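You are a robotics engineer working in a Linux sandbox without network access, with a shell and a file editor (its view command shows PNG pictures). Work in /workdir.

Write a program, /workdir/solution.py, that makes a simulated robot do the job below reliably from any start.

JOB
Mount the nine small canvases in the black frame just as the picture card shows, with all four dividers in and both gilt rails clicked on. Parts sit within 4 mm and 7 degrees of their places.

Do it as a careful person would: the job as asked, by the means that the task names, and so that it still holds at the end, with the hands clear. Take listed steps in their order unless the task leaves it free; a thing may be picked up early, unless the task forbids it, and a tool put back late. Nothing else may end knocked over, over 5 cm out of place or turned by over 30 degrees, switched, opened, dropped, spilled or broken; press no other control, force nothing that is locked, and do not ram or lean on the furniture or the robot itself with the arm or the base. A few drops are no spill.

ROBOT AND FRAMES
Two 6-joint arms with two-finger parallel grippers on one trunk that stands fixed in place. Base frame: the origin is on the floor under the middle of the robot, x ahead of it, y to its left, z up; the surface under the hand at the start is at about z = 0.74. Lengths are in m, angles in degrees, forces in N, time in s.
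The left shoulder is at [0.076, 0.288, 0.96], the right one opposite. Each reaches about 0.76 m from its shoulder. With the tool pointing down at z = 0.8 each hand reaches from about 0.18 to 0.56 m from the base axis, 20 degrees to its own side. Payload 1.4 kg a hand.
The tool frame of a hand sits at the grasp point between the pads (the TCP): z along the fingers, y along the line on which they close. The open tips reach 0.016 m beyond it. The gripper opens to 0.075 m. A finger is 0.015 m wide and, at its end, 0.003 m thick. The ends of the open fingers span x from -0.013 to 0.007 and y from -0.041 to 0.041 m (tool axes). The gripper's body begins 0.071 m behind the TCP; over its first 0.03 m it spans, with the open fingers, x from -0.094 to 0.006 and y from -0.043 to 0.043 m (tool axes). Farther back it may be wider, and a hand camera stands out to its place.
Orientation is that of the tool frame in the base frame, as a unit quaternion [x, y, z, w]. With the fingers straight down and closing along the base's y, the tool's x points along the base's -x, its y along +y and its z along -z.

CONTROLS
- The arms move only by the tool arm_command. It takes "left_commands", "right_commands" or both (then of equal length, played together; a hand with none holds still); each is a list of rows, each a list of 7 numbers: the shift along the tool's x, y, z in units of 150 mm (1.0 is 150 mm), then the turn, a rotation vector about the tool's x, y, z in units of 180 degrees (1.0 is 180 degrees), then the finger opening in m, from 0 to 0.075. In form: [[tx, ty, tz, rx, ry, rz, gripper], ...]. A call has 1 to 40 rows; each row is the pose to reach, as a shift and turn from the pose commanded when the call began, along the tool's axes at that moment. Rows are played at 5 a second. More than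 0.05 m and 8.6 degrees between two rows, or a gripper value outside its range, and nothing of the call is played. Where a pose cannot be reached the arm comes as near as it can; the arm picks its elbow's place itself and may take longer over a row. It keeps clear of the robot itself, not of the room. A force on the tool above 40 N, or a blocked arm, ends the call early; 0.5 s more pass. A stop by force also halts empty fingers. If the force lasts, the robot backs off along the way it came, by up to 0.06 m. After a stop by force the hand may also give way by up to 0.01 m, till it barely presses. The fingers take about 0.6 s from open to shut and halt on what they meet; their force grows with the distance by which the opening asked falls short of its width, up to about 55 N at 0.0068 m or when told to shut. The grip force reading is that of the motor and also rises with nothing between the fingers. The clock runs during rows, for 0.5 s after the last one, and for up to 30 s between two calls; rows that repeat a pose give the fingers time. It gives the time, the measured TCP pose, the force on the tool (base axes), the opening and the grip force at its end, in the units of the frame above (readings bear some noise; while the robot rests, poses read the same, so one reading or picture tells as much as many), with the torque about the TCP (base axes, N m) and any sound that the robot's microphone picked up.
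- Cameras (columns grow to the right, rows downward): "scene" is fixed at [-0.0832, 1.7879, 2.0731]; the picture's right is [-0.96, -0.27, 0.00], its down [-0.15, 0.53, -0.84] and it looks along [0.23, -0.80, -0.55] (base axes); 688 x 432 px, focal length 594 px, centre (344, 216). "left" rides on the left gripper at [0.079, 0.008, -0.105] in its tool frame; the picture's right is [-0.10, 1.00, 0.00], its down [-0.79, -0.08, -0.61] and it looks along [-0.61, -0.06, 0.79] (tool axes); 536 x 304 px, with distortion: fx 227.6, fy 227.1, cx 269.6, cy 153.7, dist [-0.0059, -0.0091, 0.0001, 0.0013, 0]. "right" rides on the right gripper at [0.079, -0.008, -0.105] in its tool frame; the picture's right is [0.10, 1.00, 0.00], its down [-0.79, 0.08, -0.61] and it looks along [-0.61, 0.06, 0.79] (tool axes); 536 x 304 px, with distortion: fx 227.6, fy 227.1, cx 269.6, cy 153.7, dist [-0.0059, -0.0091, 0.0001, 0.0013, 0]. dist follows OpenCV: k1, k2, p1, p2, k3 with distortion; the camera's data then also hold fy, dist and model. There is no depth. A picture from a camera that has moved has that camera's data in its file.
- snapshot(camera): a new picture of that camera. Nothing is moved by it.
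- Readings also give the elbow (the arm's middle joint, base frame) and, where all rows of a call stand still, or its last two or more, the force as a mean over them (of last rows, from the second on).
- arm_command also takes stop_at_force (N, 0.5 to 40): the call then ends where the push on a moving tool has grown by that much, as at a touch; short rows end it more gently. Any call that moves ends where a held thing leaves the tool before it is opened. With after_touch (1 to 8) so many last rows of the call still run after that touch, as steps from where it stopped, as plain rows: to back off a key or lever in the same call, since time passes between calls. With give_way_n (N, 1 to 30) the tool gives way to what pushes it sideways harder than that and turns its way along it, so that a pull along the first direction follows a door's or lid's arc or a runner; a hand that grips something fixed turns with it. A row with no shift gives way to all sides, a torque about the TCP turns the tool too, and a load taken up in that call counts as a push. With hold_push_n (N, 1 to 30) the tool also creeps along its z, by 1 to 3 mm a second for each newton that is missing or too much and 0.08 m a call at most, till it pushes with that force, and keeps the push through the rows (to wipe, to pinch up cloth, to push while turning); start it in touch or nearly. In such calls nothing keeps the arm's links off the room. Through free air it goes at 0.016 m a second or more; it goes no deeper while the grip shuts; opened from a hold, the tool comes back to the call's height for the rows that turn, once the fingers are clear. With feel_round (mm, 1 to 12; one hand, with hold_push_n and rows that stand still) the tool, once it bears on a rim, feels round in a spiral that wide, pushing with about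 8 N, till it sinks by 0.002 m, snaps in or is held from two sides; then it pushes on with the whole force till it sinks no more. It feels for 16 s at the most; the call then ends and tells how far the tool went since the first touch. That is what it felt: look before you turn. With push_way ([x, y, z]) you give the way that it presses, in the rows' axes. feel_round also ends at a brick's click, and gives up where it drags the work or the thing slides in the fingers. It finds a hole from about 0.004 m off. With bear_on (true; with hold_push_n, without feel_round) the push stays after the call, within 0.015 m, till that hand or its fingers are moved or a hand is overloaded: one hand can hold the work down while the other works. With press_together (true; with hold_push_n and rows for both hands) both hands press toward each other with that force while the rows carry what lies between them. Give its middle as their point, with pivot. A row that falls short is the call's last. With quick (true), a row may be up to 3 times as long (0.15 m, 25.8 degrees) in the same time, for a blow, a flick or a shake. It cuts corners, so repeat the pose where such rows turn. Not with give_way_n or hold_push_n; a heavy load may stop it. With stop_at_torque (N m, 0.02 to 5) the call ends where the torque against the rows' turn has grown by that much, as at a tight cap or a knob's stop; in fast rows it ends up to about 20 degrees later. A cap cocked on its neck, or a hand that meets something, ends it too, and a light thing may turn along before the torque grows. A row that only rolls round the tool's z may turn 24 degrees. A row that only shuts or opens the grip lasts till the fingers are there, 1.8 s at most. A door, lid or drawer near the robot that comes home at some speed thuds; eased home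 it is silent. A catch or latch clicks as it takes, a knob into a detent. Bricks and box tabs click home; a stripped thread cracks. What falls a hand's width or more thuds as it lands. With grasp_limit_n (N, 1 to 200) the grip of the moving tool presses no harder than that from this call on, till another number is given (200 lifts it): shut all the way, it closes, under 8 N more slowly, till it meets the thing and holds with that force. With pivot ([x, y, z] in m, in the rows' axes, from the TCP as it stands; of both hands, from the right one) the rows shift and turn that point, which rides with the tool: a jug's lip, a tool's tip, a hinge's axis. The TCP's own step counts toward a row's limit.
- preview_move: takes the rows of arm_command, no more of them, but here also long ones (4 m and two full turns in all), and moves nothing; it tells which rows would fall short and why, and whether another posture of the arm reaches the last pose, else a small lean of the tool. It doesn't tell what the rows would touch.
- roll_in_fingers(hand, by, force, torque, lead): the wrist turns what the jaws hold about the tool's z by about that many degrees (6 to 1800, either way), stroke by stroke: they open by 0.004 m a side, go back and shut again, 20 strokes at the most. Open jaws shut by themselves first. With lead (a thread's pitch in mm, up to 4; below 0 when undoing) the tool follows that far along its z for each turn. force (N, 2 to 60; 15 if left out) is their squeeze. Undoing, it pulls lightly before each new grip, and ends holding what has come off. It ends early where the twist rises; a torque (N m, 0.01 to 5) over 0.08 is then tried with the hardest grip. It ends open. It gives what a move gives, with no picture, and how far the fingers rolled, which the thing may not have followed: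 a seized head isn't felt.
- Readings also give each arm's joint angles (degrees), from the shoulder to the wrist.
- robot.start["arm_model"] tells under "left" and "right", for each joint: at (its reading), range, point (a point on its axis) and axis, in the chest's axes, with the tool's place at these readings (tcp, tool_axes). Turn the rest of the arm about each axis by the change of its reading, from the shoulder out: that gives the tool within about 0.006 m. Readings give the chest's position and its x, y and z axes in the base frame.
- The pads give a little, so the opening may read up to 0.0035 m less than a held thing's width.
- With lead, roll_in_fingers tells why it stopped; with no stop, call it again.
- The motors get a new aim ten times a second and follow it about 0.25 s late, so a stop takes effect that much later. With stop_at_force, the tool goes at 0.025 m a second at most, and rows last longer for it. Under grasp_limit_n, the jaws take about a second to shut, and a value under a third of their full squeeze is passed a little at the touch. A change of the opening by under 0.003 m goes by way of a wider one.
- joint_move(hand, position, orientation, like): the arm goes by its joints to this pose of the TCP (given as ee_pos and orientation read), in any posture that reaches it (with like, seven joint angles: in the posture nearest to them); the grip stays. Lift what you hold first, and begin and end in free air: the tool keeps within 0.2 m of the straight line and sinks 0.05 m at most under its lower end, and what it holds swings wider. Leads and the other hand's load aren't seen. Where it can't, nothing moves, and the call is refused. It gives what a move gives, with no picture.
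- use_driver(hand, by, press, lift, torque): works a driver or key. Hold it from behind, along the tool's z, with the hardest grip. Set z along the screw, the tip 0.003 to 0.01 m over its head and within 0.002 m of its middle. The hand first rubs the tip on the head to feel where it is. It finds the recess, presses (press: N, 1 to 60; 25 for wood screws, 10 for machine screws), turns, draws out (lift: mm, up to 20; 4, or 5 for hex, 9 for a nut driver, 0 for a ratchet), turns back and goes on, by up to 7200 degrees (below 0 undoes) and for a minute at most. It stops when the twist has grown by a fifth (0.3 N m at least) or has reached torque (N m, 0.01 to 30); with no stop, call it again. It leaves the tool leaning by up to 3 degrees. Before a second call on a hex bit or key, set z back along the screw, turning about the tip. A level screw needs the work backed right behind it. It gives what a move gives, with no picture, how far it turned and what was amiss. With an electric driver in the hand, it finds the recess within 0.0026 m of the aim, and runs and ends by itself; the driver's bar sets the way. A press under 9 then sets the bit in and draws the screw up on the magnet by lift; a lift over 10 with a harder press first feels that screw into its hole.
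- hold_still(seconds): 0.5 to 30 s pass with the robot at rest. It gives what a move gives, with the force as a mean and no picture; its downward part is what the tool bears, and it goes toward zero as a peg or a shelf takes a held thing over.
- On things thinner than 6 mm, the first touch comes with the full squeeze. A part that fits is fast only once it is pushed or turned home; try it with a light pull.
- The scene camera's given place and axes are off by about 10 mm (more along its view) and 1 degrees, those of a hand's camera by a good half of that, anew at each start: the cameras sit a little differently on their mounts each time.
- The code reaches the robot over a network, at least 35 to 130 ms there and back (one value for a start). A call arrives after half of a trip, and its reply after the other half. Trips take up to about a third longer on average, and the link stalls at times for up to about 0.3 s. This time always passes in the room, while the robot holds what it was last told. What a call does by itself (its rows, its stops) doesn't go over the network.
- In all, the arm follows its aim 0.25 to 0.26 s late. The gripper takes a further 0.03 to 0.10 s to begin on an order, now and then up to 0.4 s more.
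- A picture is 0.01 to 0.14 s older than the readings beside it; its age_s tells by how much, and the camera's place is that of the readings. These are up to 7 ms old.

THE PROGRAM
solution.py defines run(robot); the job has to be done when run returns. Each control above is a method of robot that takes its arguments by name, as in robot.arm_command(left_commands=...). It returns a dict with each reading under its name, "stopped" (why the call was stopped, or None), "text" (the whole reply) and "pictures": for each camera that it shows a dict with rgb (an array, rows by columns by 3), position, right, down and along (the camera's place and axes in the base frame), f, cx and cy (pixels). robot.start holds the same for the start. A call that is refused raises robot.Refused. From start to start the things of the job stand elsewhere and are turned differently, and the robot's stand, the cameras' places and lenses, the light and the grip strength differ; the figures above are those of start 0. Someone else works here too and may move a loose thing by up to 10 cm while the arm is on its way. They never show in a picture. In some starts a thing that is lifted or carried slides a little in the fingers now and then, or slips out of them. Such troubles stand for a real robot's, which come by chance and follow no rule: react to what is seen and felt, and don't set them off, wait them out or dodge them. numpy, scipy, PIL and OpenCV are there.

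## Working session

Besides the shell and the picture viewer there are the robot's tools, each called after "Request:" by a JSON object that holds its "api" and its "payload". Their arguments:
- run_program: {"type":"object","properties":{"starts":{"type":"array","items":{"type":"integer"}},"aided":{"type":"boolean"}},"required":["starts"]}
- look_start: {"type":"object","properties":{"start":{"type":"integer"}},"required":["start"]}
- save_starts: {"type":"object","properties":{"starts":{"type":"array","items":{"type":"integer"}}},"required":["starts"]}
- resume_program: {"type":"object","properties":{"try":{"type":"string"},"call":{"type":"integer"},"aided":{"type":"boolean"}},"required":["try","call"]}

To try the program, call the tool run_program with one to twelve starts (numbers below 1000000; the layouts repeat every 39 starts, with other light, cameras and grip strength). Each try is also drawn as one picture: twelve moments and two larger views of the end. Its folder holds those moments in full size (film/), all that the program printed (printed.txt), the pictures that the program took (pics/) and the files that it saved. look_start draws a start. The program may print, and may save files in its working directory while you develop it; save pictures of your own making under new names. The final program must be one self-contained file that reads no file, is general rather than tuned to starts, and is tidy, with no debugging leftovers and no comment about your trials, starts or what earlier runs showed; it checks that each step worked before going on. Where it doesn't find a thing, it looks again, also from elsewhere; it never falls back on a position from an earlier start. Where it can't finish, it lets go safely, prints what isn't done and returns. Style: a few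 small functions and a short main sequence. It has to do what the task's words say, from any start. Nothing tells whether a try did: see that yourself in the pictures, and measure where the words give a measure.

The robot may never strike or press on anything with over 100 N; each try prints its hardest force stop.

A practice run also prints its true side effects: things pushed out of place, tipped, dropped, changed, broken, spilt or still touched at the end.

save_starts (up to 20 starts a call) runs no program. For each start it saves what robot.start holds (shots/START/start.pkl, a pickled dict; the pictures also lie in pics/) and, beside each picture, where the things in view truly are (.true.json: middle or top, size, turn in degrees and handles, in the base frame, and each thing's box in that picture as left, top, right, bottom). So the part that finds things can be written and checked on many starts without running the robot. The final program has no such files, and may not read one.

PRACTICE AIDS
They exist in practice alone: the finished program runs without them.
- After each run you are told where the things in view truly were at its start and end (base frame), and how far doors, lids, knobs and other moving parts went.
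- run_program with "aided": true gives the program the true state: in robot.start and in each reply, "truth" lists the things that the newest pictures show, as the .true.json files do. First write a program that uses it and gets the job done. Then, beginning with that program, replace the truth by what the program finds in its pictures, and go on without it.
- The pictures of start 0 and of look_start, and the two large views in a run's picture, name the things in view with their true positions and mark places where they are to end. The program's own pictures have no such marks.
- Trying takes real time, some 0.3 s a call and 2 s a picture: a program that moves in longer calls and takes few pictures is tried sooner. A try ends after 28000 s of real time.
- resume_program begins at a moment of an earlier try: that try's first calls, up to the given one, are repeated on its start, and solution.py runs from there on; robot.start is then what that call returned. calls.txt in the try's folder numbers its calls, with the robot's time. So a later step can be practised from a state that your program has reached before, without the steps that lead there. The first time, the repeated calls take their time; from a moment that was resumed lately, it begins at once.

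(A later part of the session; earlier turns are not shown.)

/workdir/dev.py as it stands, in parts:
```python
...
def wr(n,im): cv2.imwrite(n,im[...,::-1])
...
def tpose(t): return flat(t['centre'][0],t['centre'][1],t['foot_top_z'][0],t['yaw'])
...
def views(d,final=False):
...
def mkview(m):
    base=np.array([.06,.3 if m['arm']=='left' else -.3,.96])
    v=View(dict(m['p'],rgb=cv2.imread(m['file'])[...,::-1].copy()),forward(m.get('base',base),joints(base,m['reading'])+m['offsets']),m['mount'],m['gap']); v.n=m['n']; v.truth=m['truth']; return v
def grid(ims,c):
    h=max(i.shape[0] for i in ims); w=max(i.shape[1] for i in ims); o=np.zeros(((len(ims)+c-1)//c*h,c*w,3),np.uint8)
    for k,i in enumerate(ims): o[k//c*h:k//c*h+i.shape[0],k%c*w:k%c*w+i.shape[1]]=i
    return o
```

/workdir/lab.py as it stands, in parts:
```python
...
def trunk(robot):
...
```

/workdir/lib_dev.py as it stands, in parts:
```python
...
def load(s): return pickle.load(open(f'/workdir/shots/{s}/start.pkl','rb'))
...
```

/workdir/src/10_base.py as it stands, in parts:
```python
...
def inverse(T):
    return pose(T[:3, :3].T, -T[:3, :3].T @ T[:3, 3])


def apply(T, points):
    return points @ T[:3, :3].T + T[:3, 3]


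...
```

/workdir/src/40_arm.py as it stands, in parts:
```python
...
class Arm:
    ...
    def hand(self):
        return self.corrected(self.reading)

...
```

Request:
{"api": "run_program", "payload": {"starts": [0,5,18,23,11,37], "aided": true}}

```text
start 0: the program ran to its end; ended at 46 s after 451 calls; force stops 0; side effects: none; picture: runs/017_start0/film.png
truly, at the start (base frame, m): floater frame middle [0.464, -0.027, 0.751], turned -89.0 degrees; short divider middle [0.474, 0.272, 0.757], turned -90.0 degrees; long divider middle [0.474, 0.228, 0.757], turned -90.0 degrees; short divider middle [0.474, 0.184, 0.757], turned -90.0 degrees; long divider middle [0.474, 0.14, 0.757], turned -90.0 degrees; moon canvas middle [0.566, -0.335, 0.751], turned 4.0 degrees; cloud canvas middle [0.334, -0.335, 0.751], turned -126.0 degrees; bird canvas middle [0.547, -0.226, 0.751], turned 84.0 degrees; mountain canvas middle [0.694, -0.394, 0.751], turned -90.0 degrees; sun canvas middle [0.359, -0.222, 0.751], turned -156.0 degrees; lake canvas middle [0.597, -0.46, 0.751], turned -175.0 degrees; tree canvas middle [0.46, -0.473, 0.751], turned -71.0 degrees; field canvas middle [0.446, -0.248, 0.751], turned 35.0 degrees; gilt rail middle [0.385, 0.329, 0.747], turned -87.0 degrees; gilt rail middle [0.591, 0.388, 0.747], turned -136.0 degrees; rimmed roller middle [0.46, -0.61, 0.767], turned -90.0 degrees
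truly, at the end (base frame, m): floater frame middle [0.464, -0.027, 0.751], turned -89.0 degrees; short divider middle [0.474, 0.272, 0.757], turned -90.0 degrees; long divider middle [0.474, 0.228, 0.757], turned -90.0 degrees; short divider middle [0.474, 0.184, 0.757], turned -90.0 degrees; long divider middle [0.474, 0.14, 0.757], turned -90.0 degrees; moon canvas middle [0.566, -0.335, 0.751], turned 4.0 degrees; cloud canvas middle [0.334, -0.335, 0.751], turned -126.0 degrees; bird canvas middle [0.547, -0.226, 0.751], turned 84.0 degrees; mountain canvas middle [0.694, -0.394, 0.751], turned -90.0 degrees; sun canvas middle [0.359, -0.222, 0.751], turned -156.0 degrees; lake canvas middle [0.597, -0.46, 0.751], turned -175.0 degrees; tree canvas middle [0.46, -0.473, 0.751], turned -71.0 degrees; field canvas middle [0.446, -0.248, 0.751], turned 35.0 degrees; gilt rail middle [0.385, 0.329, 0.747], turned -87.0 degrees; gilt rail middle [0.591, 0.388, 0.747], turned -136.0 degrees; rimmed roller middle [0.46, -0.61, 0.767], turned -90.0 degrees

start 5: the program ran to its end; ended at 1149 s after 365 calls; force stops 0; side effects: none; picture: runs/017_start5/film.png
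truly, at the start (base frame, m): floater frame middle [0.368, -0.053, 0.751], turned -91.0 degrees; short divider middle [0.407, 0.258, 0.757], turned -83.0 degrees; long divider middle [0.413, 0.214, 0.757], turned -83.0 degrees; short divider middle [0.418, 0.17, 0.757], turned -83.0 degrees; long divider middle [0.424, 0.127, 0.757], turned -83.0 degrees; moon canvas middle [0.403, -0.494, 0.751], turned 6.0 degrees; cloud canvas middle [0.219, -0.409, 0.751], turned -52.0 degrees; bird canvas middle [0.348, -0.412, 0.751], turned 106.0 degrees; mountain canvas middle [0.55, -0.194, 0.751], turned 1.0 degrees; sun canvas middle [0.55, -0.318, 0.751], turned 140.0 degrees; barn canvas middle [0.367, -0.317, 0.751], turned -26.0 degrees; lake canvas middle [0.676, -0.416, 0.751], turned 97.0 degrees; tree canvas middle [0.452, -0.27, 0.751], turned 78.0 degrees; field canvas middle [0.271, -0.322, 0.751], turned -40.0 degrees; gilt rail middle [0.335, 0.343, 0.747], turned -85.0 degrees; gilt rail middle [0.436, 0.447, 0.747], turned 101.0 degrees
truly, at the end (base frame, m): floater frame middle [0.292, -0.057, 0.751], turned -86.0 degrees; short divider middle [0.295, -0.09, 0.751], turned -86.0 degrees; long divider middle [0.26, -0.06, 0.751], turned -176.0 degrees; short divider middle [0.29, -0.025, 0.751], turned -86.0 degrees; long divider middle [0.326, -0.055, 0.751], turned -177.0 degrees; moon canvas middle [0.403, -0.494, 0.751], turned 6.0 degrees; cloud canvas middle [0.219, -0.409, 0.751], turned -52.0 degrees; bird canvas middle [0.348, -0.412, 0.751], turned 106.0 degrees; mountain canvas middle [0.55, -0.194, 0.751], turned 1.0 degrees; sun canvas middle [0.55, -0.318, 0.751], turned 140.0 degrees; barn canvas middle [0.367, -0.317, 0.751],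 turned -26.0 degrees; lake canvas middle [0.676, -0.416, 0.751], turned 97.0 degrees; tree canvas middle [0.452, -0.27, 0.751], turned 78.0 degrees; field canvas middle [0.271, -0.322, 0.751], turned -40.0 degrees; gilt rail middle [0.335, 0.343, 0.747], turned -85.0 degrees; gilt rail middle [0.436, 0.447, 0.747], turned 101.0 degrees

start 18: the program ran to its end; ended at 1207 s after 377 calls; force stops 0; side effects: none; picture: runs/017_start18/film.png
truly, at the start (base frame, m): floater frame middle [0.338, -0.042, 0.751], turned -90.0 degrees; short divider middle [0.46, 0.254, 0.757], turned -90.0 degrees; long divider middle [0.459, 0.21, 0.757], turned -90.0 degrees; short divider middle [0.459, 0.166, 0.757], turned -90.0 degrees; long divider middle [0.459, 0.122, 0.757], turned -90.0 degrees; moon canvas middle [0.459, -0.337, 0.751], turned 73.0 degrees; cloud canvas middle [0.388, -0.471, 0.751], turned -70.0 degrees; bird canvas middle [0.42, -0.239, 0.751], turned -79.0 degrees; mountain canvas middle [0.625, -0.356, 0.751], turned -30.0 degrees; sun canvas middle [0.536, -0.252, 0.751], turned 59.0 degrees; barn canvas middle [0.326, -0.267, 0.751], turned 138.0 degrees; lake canvas middle [0.302, -0.478, 0.751], turned 19.0 degrees; tree canvas middle [0.532, 0.032, 0.751], turned 89.0 degrees; field canvas middle [0.386, -0.387, 0.751], turned -90.0 degrees; gilt rail middle [0.455, 0.336, 0.747], turned -76.0 degrees; gilt rail middle [0.314, 0.432, 0.747], turned 85.0 degrees
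truly, at the end (base frame, m): floater frame middle [0.322, -0.066, 0.751], turned -87.0 degrees; short divider middle [0.324, -0.099, 0.753], turned -87.0 degrees; long divider middle [0.291, -0.069, 0.759], turned -178.0 degrees; short divider middle [0.321, -0.035, 0.753], turned -86.0 degrees; long divider middle [0.356, -0.067, 0.759], turned -177.0 degrees; moon canvas middle [0.459, -0.337, 0.751], turned 73.0 degrees; cloud canvas middle [0.388, -0.471, 0.751], turned -70.0 degrees; bird canvas middle [0.42, -0.239, 0.751], turned -79.0 degrees; mountain canvas middle [0.625, -0.356, 0.751], turned -30.0 degrees; sun canvas middle [0.536, -0.252, 0.751], turned 59.0 degrees; barn canvas middle [0.326, -0.267, 0.751], turned 138.0 degrees; lake canvas middle [0.302, -0.478, 0.751], turned 19.0 degrees; tree canvas middle [0.532, 0.032, 0.751], turned 89.0 degrees; field canvas middle [0.386, -0.387, 0.751], turned -90.0 degrees; gilt rail middle [0.455, 0.336, 0.747], turned -76.0 degrees; gilt rail middle [0.314, 0.432, 0.747], turned 85.0 degrees

start 23: the program crashed; ended at 337 s after 119 calls; force stops 0; side effects: mo short0 is still touched; picture: runs/017_start23/film.png
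truly, at the start (base frame, m): floater frame middle [0.388, -0.085, 0.751], turned -90.0 degrees; short divider middle [0.383, 0.218, 0.757], turned -91.0 degrees; long divider middle [0.382, 0.174, 0.757], turned -91.0 degrees; short divider middle [0.381, 0.13, 0.757], turned -91.0 degrees; long divider middle [0.38, 0.086, 0.757], turned -91.0 degrees; moon canvas middle [0.608, -0.274, 0.751], turned 115.0 degrees; cloud canvas middle [0.266, -0.512, 0.751], turned 58.0 degrees; bird canvas middle [0.4, -0.255, 0.751], turned 71.0 degrees; mountain canvas middle [0.47, -0.498, 0.751], turned -155.0 degrees; sun canvas middle [0.298, -0.27, 0.751], turned 18.0 degrees; barn canvas middle [0.406, -0.402, 0.751], turned -173.0 degrees; lake canvas middle [0.213, -0.305, 0.751], turned -142.0 degrees; tree canvas middle [0.513, -0.307, 0.751], turned 153.0 degrees; field canvas middle [0.212, -0.201, 0.751], turned -126.0 degrees; gilt rail middle [0.369, 0.275, 0.747], turned -89.0 degrees; gilt rail middle [0.536, 0.375, 0.747], turned -104.0 degrees
truly, at the end (base frame, m): floater frame middle [0.381, -0.092, 0.751], turned -90.0 degrees; short divider middle [0.381, -0.124, 0.802], turned -90.0 degrees; long divider middle [0.382, 0.174, 0.757], turned -91.0 degrees; short divider middle [0.38, -0.058, 0.751], turned -90.0 degrees; long divider middle [0.38, 0.086, 0.757], turned -91.0 degrees; moon canvas middle [0.608, -0.274, 0.751], turned 115.0 degrees; cloud canvas middle [0.266, -0.512, 0.751], turned 58.0 degrees; bird canvas middle [0.4, -0.255, 0.751], turned 71.0 degrees; mountain canvas middle [0.47, -0.498, 0.751], turned -155.0 degrees; sun canvas middle [0.298, -0.27, 0.751], turned 18.0 degrees; barn canvas middle [0.406, -0.402, 0.751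], turned -173.0 degrees; lake canvas middle [0.213, -0.305, 0.751], turned -142.0 degrees; tree canvas middle [0.513, -0.307, 0.751], turned 153.0 degrees; field canvas middle [0.212, -0.201, 0.751], turned -126.0 degrees; gilt rail middle [0.369, 0.275, 0.747], turned -89.0 degrees; gilt rail middle [0.536, 0.375, 0.747], turned -104.0 degrees
Traceback (most recent call last):
  File "solution.py", line 20, in run
    L.move(shift(0,0,.016)@L.goal,hover(8),hover(4),step=.006,settle=.007); F,H,Q,v=meas(L,shape,H0,F,placed); E=mm(inverse(hover(4)@H)@Q)
    ~~~~~~^^^^^^^^^^^^^^^^^^^^^^^^^^^^^^^^^^^^^^^^^^^^^^^^^^^^^^^^^^^^^^^^
  File "/workdir/src/40_arm.py", line 96, in move
    if not self.play(rows + [stops[-1]] * 2):
           ~~~~~~~~~^^^^^^^^^^^^^^^^^^^^^^^^
  File "/workdir/src/40_arm.py", line 60, in play
    raise Trouble(f'the {self.name} arm does not reach there')
<run_path>.Trouble: the left arm does not reach there

start 11: the program ran to its end; ended at 1181 s after 369 calls; force stops 0; side effects: none; picture: runs/017_start11/film.png
truly, at the start (base frame, m): floater frame middle [0.438, 0.015, 0.751], turned -90.0 degrees; short divider middle [0.447, 0.309, 0.757], turned -93.0 degrees; long divider middle [0.445, 0.265, 0.757], turned -93.0 degrees; short divider middle [0.443, 0.221, 0.757], turned -93.0 degrees; long divider middle [0.441, 0.177, 0.757], turned -93.0 degrees; moon canvas middle [0.517, -0.295, 0.751], turned 144.0 degrees; cloud canvas middle [0.374, -0.306, 0.751], turned -20.0 degrees; bird canvas middle [0.261, -0.01, 0.751], turned 101.0 degrees; mountain canvas middle [0.494, -0.414, 0.751], turned 161.0 degrees; sun canvas middle [0.265, -0.295, 0.751], turned 19.0 degrees; barn canvas middle [0.399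, -0.179, 0.751], turned 109.0 degrees; lake canvas middle [0.637, -0.338, 0.751], turned -133.0 degrees; tree canvas middle [0.541, -0.186, 0.751], turned 5.0 degrees; field canvas middle [0.305, -0.158, 0.751], turned -48.0 degrees; gilt rail middle [0.393, 0.378, 0.747], turned -89.0 degrees; gilt rail middle [0.523, 0.428, 0.747], turned 87.0 degrees
truly, at the end (base frame, m): floater frame middle [0.341, -0.002, 0.751], turned -88.0 degrees; short divider middle [0.342, -0.035, 0.751], turned -88.0 degrees; long divider middle [0.308, -0.003, 0.751], turned -178.0 degrees; short divider middle [0.34, 0.03, 0.751], turned -88.0 degrees; long divider middle [0.374, -0.002, 0.751], turned -178.0 degrees; moon canvas middle [0.517, -0.295, 0.751], turned 144.0 degrees; cloud canvas middle [0.374, -0.306, 0.751], turned -20.0 degrees; bird canvas middle [0.187, 0.126, 0.057], turned -3.0 degrees; mountain canvas middle [0.494, -0.414, 0.751], turned 161.0 degrees; sun canvas middle [0.265, -0.295, 0.751], turned 19.0 degrees; lake canvas middle [0.637, -0.338, 0.751], turned -133.0 degrees; tree canvas middle [0.541, -0.186, 0.751], turned 5.0 degrees; gilt rail middle [0.393, 0.378, 0.747], turned -89.0 degrees; gilt rail middle [0.523, 0.428, 0.747], turned 87.0 degrees; rimmed roller middle [0.41, -0.56, 0.767], turned -90.0 degrees; canvas ledge middle [0.359, 0.66, 0.749], turned -90.0 degrees

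start 37: the program crashed; ended at 322 s after 115 calls; force stops 0; side effects: mo short0 is still touched; picture: runs/017_start37/film.png
truly, at the start (base frame, m): floater frame middle [0.388, -0.085, 0.751], turned -90.0 degrees; short divider middle [0.363, 0.21, 0.757], turned -88.0 degrees; long divider middle [0.365, 0.166, 0.757], turned -88.0 degrees; short divider middle [0.366, 0.122, 0.757], turned -88.0 degrees; long divider middle [0.367, 0.078, 0.757], turned -88.0 degrees; moon canvas middle [0.468, -0.305, 0.751], turned -48.0 degrees; cloud canvas middle [0.205, -0.31, 0.751], turned 178.0 degrees; bird canvas middle [0.363, -0.313, 0.751], turned -152.0 degrees; mountain canvas middle [0.409, -0.403, 0.751], turned 3.0 degrees; sun canvas middle [0.57, -0.12, 0.751], turned -90.0 degrees; barn canvas middle [0.535, -0.447, 0.751], turned 165.0 degrees; lake canvas middle [0.205, -0.426, 0.751], turned -28.0 degrees; tree canvas middle [0.327, -0.488, 0.751], turned -30.0 degrees; field canvas middle [0.203, -0.128, 0.751], turned 156.0 degrees; gilt rail middle [0.374, 0.258, 0.747], turned -91.0 degrees; gilt rail middle [0.307, 0.34, 0.747], turned -107.0 degrees
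truly, at the end (base frame, m): floater frame middle [0.38, -0.088, 0.751], turned -92.0 degrees; short divider middle [0.377, -0.119, 0.803], turned -92.0 degrees; long divider middle [0.365, 0.166, 0.757], turned -88.0 degrees; short divider middle [0.381, -0.054, 0.751], turned -92.0 degrees; long divider middle [0.367, 0.078, 0.757], turned -88.0 degrees; moon canvas middle [0.468, -0.305, 0.751], turned -48.0 degrees; cloud canvas middle [0.205, -0.31, 0.751], turned 178.0 degrees; bird canvas middle [0.363, -0.313, 0.751], turned -152.0 degrees; mountain canvas middle [0.409, -0.403, 0.751], turned 3.0 degrees; sun canvas middle [0.57, -0.12, 0.751], turned -90.0 degrees; barn canvas middle [0.535, -0.447, 0.751], turned 165.0 degrees; lake canvas middle [0.205, -0.426, 0.751], turned -28.0 degrees; tree canvas middle [0.327, -0.488, 0.751], turned -30.0 degrees; field canvas middle [0.203, -0.128, 0.751], turned 156.0 degrees; gilt rail middle [0.307, 0.34, 0.747], turned -107.0 degrees; divider rest middle [0.365, 0.144, 0.746], turned -88.0 degrees
Traceback (most recent call last):
  File "solution.py", line 20, in run
    L.move(shift(0,0,.016)@L.goal,hover(8),hover(4),step=.006,settle=.007); F,H,Q,v=meas(L,shape,H0,F,placed); E=mm(inverse(hover(4)@H)@Q)
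    ~~~~~~^^^^^^^^^^^^^^^^^^^^^^^^^^^^^^^^^^^^^^^^^^^^^^^^^^^^^^^^^^^^^^^^
  File "/workdir/src/40_arm.py", line 96, in move
    if not self.play(rows + [stops[-1]] * 2):
           ~~~~~~~~~^^^^^^^^^^^^^^^^^^^^^^^^
  File "/workdir/src/40_arm.py", line 60, in play
    raise Trouble(f'the {self.name} arm does not reach there')
<run_path>.Trouble: the left arm does not reach there
```

```bash
cd /workdir && grep -h RES runs/017_*/log.txt | awk '{k=$2" "$3" "$4; c[k]++} END{for(k in c) print k,c[k]}' | sort; cut -c1-190 runs/017_start5/log.txt | grep -v TEXT | head -48
```

```text
l T1 NO 26
l T1 ok 17
l T2 NO 16
l T2 ok 14
l V3 NO 19
l V3 ok 11
s T1 NO 57
s T1 ok 6
s T2 NO 33
s T2 ok 7
s V3 NO 30
s V3 ok 10
calib 8 [-0.    0.39 -0.02  1.77 -0.78 -2.89] [ 6.68 -5.9  -0.65] 1.10
== short divider lean 0
pre 0.9448187261956764 [ 7.85 -2.08 -3.78  0.41 -0.24 -0.18]
at 0.3280797611586859 [-0.07 -1.59  0.61  0.   -0.03 -0.24]
lifted 0.8942913014475451 [ 0.08  0.1   0.11  0.03 -0.01  0.39] 0.0125 ([0.415, 0.171, 0.789], [0.783, 0.794])
RES s T1 NO [ 7 18] e [-0.7  0.5 -0.2] hov [1.8 0.8 0.  0.1] end [-0.6  0.2 -0.   0.2 -0.7  0.1] fr [ 0.5 -0.6 -0.4] piv [-0.1  0. ]
RES s T2 ok [ 6 17] e [-0.7  0.5 -0.2] hov [ 1.6 -1.6 -0.6 -0.3] end [-0.5  0.3 -0.8  0.3 -1.1  0.1] fr [ 1.1 -0.2 -0.2] piv [-0.  0.]
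RES s V3 ok [ 6 16] e [-0.7  0.5 -0.2] hov [ 1.9 -1.3 -0.1 -0.4] end [-0.6  0.2 -1.2  0.2 -0.7  0.1] fr [-1.3  0.4  0.1] piv [0. 0.]
RES s T1 ok [ 6 17] e [ 1.  -0.   0.1] hov [ 1.8  0.5 -0.6 -0.1] end [-0.2  0.4 -0.6  0.3 -0.7 -0. ] fr [ 3.6 -0.8  0.2] piv [-0.  0.]
RES s T2 ok [ 6 17] e [ 1.  -0.   0.1] hov [ 2.2 -1.7 -0.8 -0.1] end [ 0.1  0.8 -0.8  0.3 -0.5  0.1] fr [1.2 0.  0.1] piv [-0.1  0. ]
RES s V3 ok [ 6 16] e [ 1.  -0.   0.1] hov [ 1.1 -1.2 -0.9 -0. ] end [-0.5  0.4 -1.1  0.2 -0.4  0.1] fr [ 0.9 -0.3  0.3] piv [0. 0.]
RES s T1 ok [ 6 17] e [ 0.6  0.  -0.2] hov [ 2.4  0.7 -0.1 -0.1] end [-0.4  0.5 -0.6  0.3 -0.9  0. ] fr [ 2.8 -0.5 -0.3] piv [-0.1  0. ]
RES s T2 ok [ 6 17] e [ 0.6  0.  -0.2] hov [ 2.5 -0.7 -0.   0. ] end [-0.1  0.3 -0.9  0.1 -0.7  0. ] fr [1.3 0.7 0.1] piv [-0.1  0. ]
RES s V3 NO [ 6 18] e [ 0.6  0.  -0.2] hov [ 1.1  0.6 -0.1  0.1] end [-0.4  0.3 -0.5  0.4 -0.6 -0. ] fr [ 0.1 -0.4  0.1] piv [-0.1  0. ]
RES s T1 NO [ 6 18] e [-0.7 -0.6  0.2] hov [ 2.2  0.7 -0.8 -0.1] end [-0.5  0.4 -0.3  0.4 -1.1  0.1] fr [ 2.  -1.4  0. ] piv [-0.1  0. ]
RES s T2 NO [ 7 18] e [-0.7 -0.6  0.2] hov [ 2.1 -0.8  0.1 -0.2] end [-0.1  0.2  0.2  0.4 -0.9  0.1] fr [ 0.8 -0.2  0. ] piv [-0.1  0. ]
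RES s V3 NO [ 6 18] e [-0.7 -0.6  0.2] hov [ 2.1 -1.6 -0.4 -0.2] end [-0.4 -0.4 -0.5  0.2 -0.8 -0. ] fr [-0.6 -0.2  0.6] piv [0. 0.]
RES s T1 NO [ 6 19] e [-0.1 -0.5  0.3] hov [ 2.1  0.  -0.8  0.2] end [-0.   0.  -0.3  0.  -1.3  0.1] fr [ 2.8 -1.   0.4] piv [-0.3  0. ]
RES s T2 NO [ 6 18] e [-0.1 -0.5  0.3] hov [ 1.3 -0.9 -1.  -0.1] end [-0.  -0.1 -0.4  0.2 -1.2  0.2] fr [ 1.6 -0.6  0.3] piv [-0.1  0. ]
RES s V3 NO [ 6 26] e [-0.1 -0.5  0.3] hov [-0.  -0.9 -0.9  0.1] end [-0.6  1.2  1.8  0.7 -0.9  0.1] fr [0.7 0.5 0.5] piv [-0.9  0. ]
RES s T1 NO [ 6 23] e [-0. -0. -0.] hov [ 3.   0.7 -0.1  0.4] end [-0.4 -0.5  0.4 -0.2 -1.2  0. ] fr [1.5 0.4 0.2] piv [-0.8  0. ]
RES s T1 NO [ 6 21] e [-0. -0. -0.] hov [ 1.4  0.3 -1.1  0.4] end [-0.1 -0.5 -0.  -0.3 -1.3 -0.2] fr [1.8 0.5 0.3] piv [-0.6  0. ]
RES s T1 NO [ 6 21] e [-0. -0. -0.] hov [ 1.   0.6 -0.6  0.2] end [-0.1 -0.3  0.   0.  -0.9  0.1] fr [ 1.9 -0.6 -0. ] piv [-0.5  0. ]
== short divider lean 0
pre 0.9195665188816187 [ 6.67 -2.49 -3.86  0.48  0.08 -0.21]
at 0.3276368097874761 [ 0.5  -1.36  0.06  0.11 -0.05 -0.03]
lifted 0.7032512644939074 [ 0.16  0.2  -0.03 -0.01 -0.    0.32] 0.0125 ([0.403, 0.259, 0.787], [0.778, 0.795])
RES s T1 ok [ 6 16] e [0.3 0.1 0.1] hov [ 1.3 -0.5 -2.  -0. ] end [-0.1 -0.2 -0.5  0.2 -1.   0. ] fr [2.1 0.9 0.4] piv [-0.2  0. ]
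RES s T2 NO [ 6 27] e [0.3 0.1 0.1] hov [ 1.8  0.8 -0.2  0.3] end [-0.7 -0.4  1.9  0.2 -0.9  0.2] fr [ 2.4 -0.2  0.4] piv [-1.1  0. ]
RES s V3 NO [ 6 27] e [0.3 0.1 0.1] hov [ 1.4 -0.6  0.   0.1] end [-0.9  1.4  1.5  0.  -0.8  0.4] fr [ 0.4 -1.3 -0.2] piv [-1.2  0. ]
RES s T1 NO [ 6 23] e [-0.6 -0.3 -0.2] hov [3.6 1.8 1.8 0. ] end [ 0.1 -0.2  0.8  0.  -1.2 -0.1] fr [ 2.  -0.4 -0.2] piv [-0.9  0. ]
RES s T2 NO [ 6 24] e [-0.6 -0.3 -0.2] hov [ 1.9  0.3 -0.7  0.4] end [ 0.2 -0.4  0.8 -0.  -0.9 -0. ] fr [ 0.5  0.6 -0.1] piv [-0.9  0. ]
RES s V3 NO [ 6 27] e [-0.6 -0.3 -0.2] hov [ 0.9 -0.3 -0.4  0.1] end [ 0.6  1.2  2.   0.5 -1.  -0.1] fr [-0.9 -0.5 -0.1] piv [-1.1  0. ]
RES s T1 NO [ 6 23] e [-0.4 -0.5 -0.3] hov [ 0.8 -0.  -1.6  0.1] end [ 0.1 -0.1  0.7 -0.  -0.8 -0. ] fr [-0.2  0.2 -0.2] piv [-0.8  0. ]
RES s T2 NO [ 6 26] e [-0.4 -0.5 -0.3] hov [-0.4 -0.5 -4.5  0.3] end [-0.4  0.6  0.9 -0.3 -1.1  0.1] fr [0.3 0.6 0.2] piv [1.2 0. ]
RES s V3 NO [ 6 27] e [-0.4 -0.5 -0.3] hov [-0.6 -0.1 -2.2  0.3] end [-0.3  0.2  1.6  0.3 -1.  -0. ] fr [ 0.1 -0.6  0.1] piv [-1.1  0. ]
RES s T1 NO [ 6 26] e [ 1.1  0.6 -0.2] hov [ 2.5  0.5 -0.6  0.1] end [-0.4  0.1  1.1 -0.2 -0.8  0.1] fr [2.  1.8 0.3] piv [0.1 0. ]
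RES s T2 NO [ 6 26] e [ 1.1  0.6 -0.2] hov [ 1.5  0.5 -0.4  0.4] end [ 0.2  1.8  0.8 -0.4 -0.8 -0.2] fr [ 1.5 -0.2  0.3] piv [2.2 0. ]
RES s V3 NO [ 6 27] e [ 1.1  0.6 -0.2] hov [-0.4 -1.5 -2.4  0.2] end [-0.1  0.5  1.7  0.3 -0.9 -0.1] fr [0.8 0.9 0.2] piv [-1.1  0. ]
RES s T1 NO [ 6 24] e [-1.1 -0.4  0.2] hov [1.9 1.5 0.2 0.4] end [ 0.2 -0.3  0.9  0.  -1.3 -0.1] fr [ 0.9 -0.   0.2] piv [-0.8  0. ]
RES s T2 NO [ 6 23] e [-1.1 -0.4  0.2] hov [ 1.   0.7 -1.   0.3] end [ 0.2 -0.6  0.3 -0.2 -1.4 -0.1] fr [0.4 0.4 0.3] piv [-0.7  0. ]
RES s V3 NO [ 6 27] e [-1.1 -0.4  0.2] hov [ 0.   0.3 -0.5  0.2] end [-0.7  1.1  1.8  0.6 -1.   0.2] fr [ 0.2 -0.3  0.1] piv [-1.  0.]
RES s T1 NO [ 6 24] e [ 0. -0.  0.] hov [ 1.7  0.1 -1.5  0.5] end [-0.2  1.   0.7 -0.1 -1.2  0.1] fr [1.9 0.6 0. ] piv [1.2 0. ]
RES s T1 NO [ 6 22] e [ 0. -0.  0.] hov [2.7 0.1 0.4 0.1] end [ 0.4  0.1  0.1 -0.  -0.7 -0. ] fr [ 1.9 -1.   0. ] piv [-0.7  0. ]
RES s T1 NO [ 6 25] e [ 0. -0.  0.] hov [ 0.5  0.5 -1.4  0.3] end [ 0.3 -0.5  0.8 -0.1 -0.8 -0. ] fr [ 0.8 -0.4 -0.2] piv [-0.8  0. ]
== long divider lean 0
pre 1.0 [ 8.17 -4.4  -0.07  0.32 -0.14  0.08]
at 0.7695063605607897 [-0.13 -1.9  -0.35 -0.11  0.07 -0.14]
```

```bash
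cd /workdir && python - <<'EOF'
import glob,re,collections
C=collections.defaultdict(list)
for f in sorted(glob.glob('runs/017_*/log.txt')):
    for l in open(f):
        m=re.match(r'RES (\w) (\w+) \w+ \[\s*(-?\d+)\s+(\d+)\]',l)
        if m: C[(m[1],m[2],f.split('/')[1][9:])].append('%s-%s'%(m[3],m[4]))
for k in sorted(C): print(k,' '.join(C[k]))
EOF
cut -c1-190 runs/017_start11/log.txt | grep -v TEXT | grep -A21 'long div' | head -24
```

```text
('l', 'T1', '11') 6-16 6-16 6-16 6-17 6-16 6-16 6-17 6-21 8-27 13-32 6-22 8-26 6-20 6-22
('l', 'T1', '18') 19-30 13-27 13-27 13-27 13-27 13-27 12-28 12-28 11-31 11-31 11-32 11-31 11-31 11-31 11-31 11-31
('l', 'T1', '5') 6-17 9-25 10-22 6-17 6-16 6-17 6-17 6-16 6-16 6-16 6-17 6-18 6-17
('l', 'T2', '11') 6-17 6-16 6-16 6-17 6-16 6-22 6-22 6-22 6-22 6-20
('l', 'T2', '18') 18-31 13-27 13-27 13-27 12-28 11-31 11-32 11-31 11-32 11-31
('l', 'T2', '5') 6-16 6-16 6-18 6-16 6-17 6-17 6-17 6-16 6-17 6-16
('l', 'V3', '11') 6-17 6-17 6-17 6-18 6-17 6-21 6-22 6-22 6-19 6-19
('l', 'V3', '18') 13-27 12-28 12-29 12-28 12-29 11-32 11-31 11-32 10-32 11-31
('l', 'V3', '5') 6-16 10-23 10-23 6-16 10-23 6-17 6-17 6-17 6-17 6-17
('s', 'T1', '11') 6-18 6-17 6-27 6-27 6-27 6-27 6-28 6-26 6-23 6-20 6-18 6-18 6-22 7-18 6-18 6-18
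('s', 'T1', '18') 16-26 6-26 6-26 6-26 6-26 16-26 16-26 16-26 6-17 16-26 6-26 16-26 16-26 16-26 16-26 16-26
('s', 'T1', '23') 6-23 6-22 6-23 6-23 6-18 6-23 6-21 6-18
('s', 'T1', '37') 6-23 6-21 6-18 7-19 6-27 6-21 6-17
('s', 'T1', '5') 7-18 6-17 6-17 6-18 6-19 6-23 6-21 6-21 6-16 6-23 6-23 6-26 6-24 6-24 6-22 6-25
('s', 'T2', '11') 6-17 6-17 6-21 6-27 6-29 6-20 16-26 6-17 6-18 6-21
('s', 'T2', '18') 16-26 6-26 6-26 6-26 6-26 6-26 6-26 6-26 16-26 16-26
('s', 'T2', '23') 6-27 6-16 6-22 6-19 6-18
('s', 'T2', '37') 6-19 6-18 6-27 6-22 6-24
('s', 'T2', '5') 6-17 6-17 6-17 7-18 6-18 6-27 6-24 6-26 6-26 6-23
('s', 'V3', '11') 6-16 6-17 6-18 6-28 6-26 6-18 6-17 6-17 6-17 6-17
('s', 'V3', '18') 16-26 16-26 16-26 16-26 16-26 16-26 16-26 6-27 16-26 6-27
('s', 'V3', '23') 6-27 6-27 6-26 6-19 6-17
('s', 'V3', '37') 6-17 6-26 6-22 6-27 6-27
('s', 'V3', '5') 6-16 6-16 6-18 6-18 6-26 6-27 6-27 6-27 6-27 6-27
== long divider lean 0
pre 1.0 [ 3.56 -1.54 -0.57  0.31 -0.05 -0.16]
at 0.8550401282280204 [ 1.15 -0.1   1.11  0.01  0.03 -0.2 ]
lifted 1.0 [ 0.21  0.07 -0.01  0.02 -0.01 -0.92] 0.0124 ([0.44, 0.178, 0.788], [0.783, 0.794])
RES l T1 ok [ 6 16] e [ 1.2 -0.2 -0.2] hov [ 1.   0.4  0.2 -0.4] end [ 0.1 -0.7  1.1 -0.3  0.7  0.2] fr [-0.  -2.9 -0.2] piv [-0.1  0. ]
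RES l T2 ok [ 6 17] e [ 1.2 -0.2 -0.2] hov [-0.9 -0.5 -1.1  0.1] end [-0.4  0.3  1.5 -0.1  1.2  0.2] fr [-0.3 -1.4  0.2] piv [1.3 0. ]
RES l V3 ok [ 6 17] e [ 1.2 -0.2 -0.2] hov [-2.2 -0.   0.4  0. ] end [ 0.7 -0.9  1.5 -0.   1.   0. ] fr [ 0.8 -1.3 -0.4] piv [-0.2  0. ]
RES l T1 ok [ 6 16] e [ 0.7 -0.6 -0.1] hov [ 1.7 -0.3 -1.3 -0.1] end [ 0.  -0.6  1.2 -0.3  0.6  0.2] fr [-0.3 -2.9 -0.1] piv [0.6 0. ]
RES l T2 ok [ 6 16] e [ 0.7 -0.6 -0.1] hov [ 1.  -0.6 -0.8  0.1] end [-0.4 -1.4  1.3 -0.2  0.8  0.2] fr [ 0.3 -1.3 -0. ] piv [-0.1  0. ]
RES l V3 ok [ 6 17] e [ 0.7 -0.6 -0.1] hov [-1.5 -0.6 -0.5  0.2] end [ 0.4  0.3  1.6 -0.1  1.1  0.2] fr [-0.  -0.6 -0.4] piv [1.4 0. ]
RES l T1 ok [ 6 16] e [-1.  -0.3 -0.3] hov [ 0.8  0.1 -0.8  0.1] end [-0.4  0.2  1.3 -0.3  0.   0.2] fr [ 0.2 -2.9 -0.4] piv [1.3 0. ]
RES l T2 ok [ 6 16] e [-1.  -0.3 -0.3] hov [ 0.9 -1.  -1.5 -0. ] end [ 0.   0.3  1.3 -0.3  0.7 -0. ] fr [ 0.1 -0.7 -0.1] piv [1.3 0. ]
RES l V3 ok [ 6 17] e [-1.  -0.3 -0.3] hov [-0.6 -1.6 -1.3  0.1] end [ 0.3 -0.6  1.9  0.2  0.8  0.2] fr [ 0.5  0.3 -0.6] piv [-0.1  0. ]
RES l T1 ok [ 6 17] e [-0.5  0.4  0.3] hov [ 0.6 -0.4 -1.2 -0. ] end [-0.2 -1.1  1.3 -0.3  0.6  0.1] fr [ 0.3 -2.2  0.3] piv [-0.2  0. ]
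RES l T2 ok [ 6 17] e [-0.5  0.4  0.3] hov [ 0.8 -0.6 -0.6  0.2] end [-0.2 -0.7  1.8 -0.1  1.   0.1] fr [ 0.7 -2.3  0.2] piv [-0.2  0. ]
RES l V3 NO [ 6 18] e [-0.5  0.4  0.3] hov [-0.2 -0.9 -0.3 -0.1] end [ 0.2 -0.8  1.8 -0.   0.6  0.3] fr [1.1 0.4 0.1] piv [-0.2  0. ]
RES l T1 ok [ 6 16] e [0.7 0.1 0.1] hov [ 1.3 -0.4 -1.4  0.1] end [-0.2 -0.8  1.4 -0.2  0.6  0.3] fr [-0.2 -2.8 -0. ] piv [-0.2  0. ]
RES l T2 ok [ 6 16] e [0.7 0.1 0.1] hov [ 1.9 -0.8 -1.8 -0. ] end [-0.3 -1.   1.5 -0.1  0.9  0.2] fr [ 0.1 -1.1  0.2] piv [-0.1  0. ]
RES l V3 ok [ 6 17] e [0.7 0.1 0.1] hov [-1.8 -1.1 -0.2  0.1] end [ 0.3 -0.7  1.9  0.2  0.9  0.2] fr [ 1.2 -1.5 -0.2] piv [-0.1  0. ]
RES l T1 ok [ 6 16] e [-0. -0. -0.] hov [ 2.2 -0.1 -1.6  0. ] end [-0.4 -0.8  1.4 -0.2  0.5  0.1] fr [ 0.6 -4.1 -0.3] piv [-0.2  0. ]
== long divider lean 0
pre 1.0 [ 2.31 -1.77 -0.76  0.21 -0.46 -0.09]
at 0.8887061971221869 [ 1.12  0.55  1.04  0.1   0.07 -0.25]
lifted 1.0 [ 0.24  0.13 -0.01  0.01  0.01 -0.92] 0.0124 ([0.444, 0.266, 0.789], [0.783, 0.794])
```

```bash
cd /workdir && python - <<'EOF'
import pickle,collections,re
O=pickle.load(open('runs/017_start0/trunk.pkl','rb'))
print(len(O)); c=collections.Counter(re.sub(r'[\d.]+','N',o[5])[:260] for o in O)
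for k,v in c.most_common(6): print(v,k)
print([o[5] for o in O if 'short' in o[5]][:2])
EOF
```

```text
450
110 every row is in reach
40 right hand would fall short: row N, N, N, N, N, N, N, N, N, N, N, N (row N: the arm would meet the robot's body; short by N m and N degrees; no clear posture reaches the last pose from here)
35 right hand would fall short: row N, N, N, N, N, N, N, N, N, N (row N: the arm would meet the robot's body; short by N m and N degrees; no clear posture reaches the last pose from here)
29 right hand would fall short: row N, N, N, N, N, N, N, N, N, N, N, N, N, N (row N: the arm would meet the robot's body; short by N m and N degrees; no clear posture reaches the last pose from here)
28 right hand would fall short: row N, N, N, N, N, N, N, N, N, N, N (row N: the arm would meet the robot's body; short by N m and N degrees; no clear posture reaches the last pose from here)
24 right hand would fall short: row N, N, N, N, N, N, N, N, N (row N: the arm would meet the robot's body; short by N m and N degrees; no clear posture reaches the last pose from here)
["right hand would fall short: row 25, 26, 27, 28, 29, 30, 31, 32, 33, 34, 35 (row 25: the arm would meet the robot's body; short by 0.003 m and 0.0 degrees; no clear posture reaches the last pose from here)", "right hand would fall short: row 25, 26, 27, 28, 29, 30, 31, 32, 33, 34, 35, 36, 37 (row 25: the arm would meet the robot's body; short by 0.004 m and 0.0 degrees; no clear posture reaches the last pose from here)"]
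```

```bash
cd /workdir && cut -c1-190 runs/017_start18/log.txt | grep -v TEXT | head -14; cat > t22.py <<'EOF'
exec(open('dev.py').read())
import sys
d=sys.argv[1]; V=views(d); print(len(V))
def rel(m):
    F=tpose([t for t in m['truth'] if 'frame' in t['name']][0]); v=mkview(m)
    t=min((t for t in m['truth'] if t['name'].endswith('divider')),key=lambda t:np.linalg.norm(t['centre']-v.hand[:3,3]))
    return (apply(inverse(F),np.array(t['centre']))*1000).round(1),t['foot_top_z']
for m in V[int(sys.argv[2]):int(sys.argv[3])]:
    try: print(m['n'],*rel(m),end=' | ')
    except Exception as e: print(m['n'],'-',end=' | ')
wr('v/a.png',grid([cv2.resize(mkview(V[int(k)]).picture['rgb'],None,fx=1.6,fy=1.6,interpolation=cv2.INTER_CUBIC) for k in sys.argv[4:]],2))
EOF
python t22.py runs/017_start18 12 30 10 11 13 14
```

```text
calib 8 [ 0.    0.53 -0.04 -1.89  0.24  0.75] [-6.61 -4.09  0.24] 0.73
== short divider lean 0
pre 0.9649596810904093 [ 6.32  0.84 -4.79  0.37 -0.09 -0.79]
at 0.33746956375997667 [-6.09 -5.2   1.5   0.14 -0.18  0.91]
lifted 0.6992070102113997 [ 0.38  0.4   0.05  0.04 -0.   -0.44] 0.0126 ([0.455, 0.16, 0.786], [0.78, 0.792])
RES s T1 NO [16 26] e [0.4 0.  0.3] hov [ 3.8  1.5 -2.4 -0.5] end [ 6.2  2.6  8.6  0.4 -1.3 -0.7] fr [1.4 0.2 0.1] piv [0.4 0. ]
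RES s T2 NO [16 26] e [0.4 0.  0.3] hov [ 5.7  0.1 -2.4 -0.6] end [ 7.   1.7  8.6  0.4 -1.  -0.7] fr [0.3 1.  0.2] piv [0.4 0. ]
RES s V3 NO [16 26] e [0.4 0.  0.3] hov [ 3.8  0.3 -3.7 -0.8] end [ 6.4  1.   8.  -0.2 -1.6 -0.2] fr [ 0.8  0.2 -0.2] piv [0.2 0. ]
RES s T1 NO [ 6 26] e [-0.8  0.5  0.2] hov [ 4.9  1.1 -3.9 -0.7] end [ 1.1  0.4  0.8 -0.2 -0.7 -1. ] fr [ 2.5 -0.   0.5] piv [-0.5  0. ]
RES s T2 NO [ 6 26] e [-0.8  0.5  0.2] hov [ 5.1 -0.5 -2.4 -0.7] end [ 1.6  0.   0.7 -0.4 -0.6 -1.2] fr [2.6 0.1 0.4] piv [-0.6  0. ]
RES s V3 NO [16 26] e [-0.8  0.5  0.2] hov [ 4.7 -0.  -2.6 -1. ] end [ 5.   0.5  7.9 -0.4 -1.4 -0.7] fr [ 0.2  0.4 -0. ] piv [0.1 0. ]
RES s T1 NO [ 6 26] e [ 0.4  0.7 -0.2] hov [ 6.1  1.9 -2.3 -0.5] end [ 1.9  0.8  1.1  0.  -0.5 -1.5] fr [2.2 1.1 0.7] piv [-0.5  0. ]
RES s T2 NO [ 6 26] e [ 0.4  0.7 -0.2] hov [ 5.4  0.4 -2.6 -0.5] end [ 1.5  1.5  0.7 -0.4 -0.8 -1.3] fr [ 4.1 -0.8  0.9] piv [-0.6  0. ]
RES s V3 NO [16 26] e [ 0.4  0.7 -0.2] hov [ 4.3 -1.1 -3.  -1. ] end [ 6.1  0.6  8.1 -0.4 -1.2 -1. ] fr [ 0.3 -0.7 -0. ] piv [0.2 0. ]
169
12 [-29.   2.  63.] [0.798, 0.809] | 13 [-31.   1.  24.] [0.758, 0.771] | 14 [-27.   2.  21.] [0.756, 0.766] | 15 [-29.  -1.  24.] [0.759, 0.77] | 16 [-26.   1.  21.] [0.756, 0.766] | 17 [-29.   0.  23.] [0.758, 0.768] | 18 [-27.   0.  21.] [0.756, 0.766] | 19 [-30.   1.  24.] [0.757, 0.771] | 20 [-32.    1.6  16. ] [0.746, 0.766] | 21 [-29.    0.5  26. ] [0.757, 0.776] | 22 [-32.    0.6  16. ] [0.746, 0.766] | 23 [-29.    0.5  26. ] [0.757, 0.776] | 24 [-28.    0.5  21. ] [0.756, 0.766] | 25 [-29.    2.5  25. ] [0.758, 0.771] | 26 [-30.9   2.1  16. ] [0.746, 0.766] | 27 [-30.    0.5  26. ] [0.756, 0.776] | 28 [-31.9   2.1  16. ] [0.746, 0.766] | 29 [-29.   0.  26.] [0.757, 0.775] | 
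```

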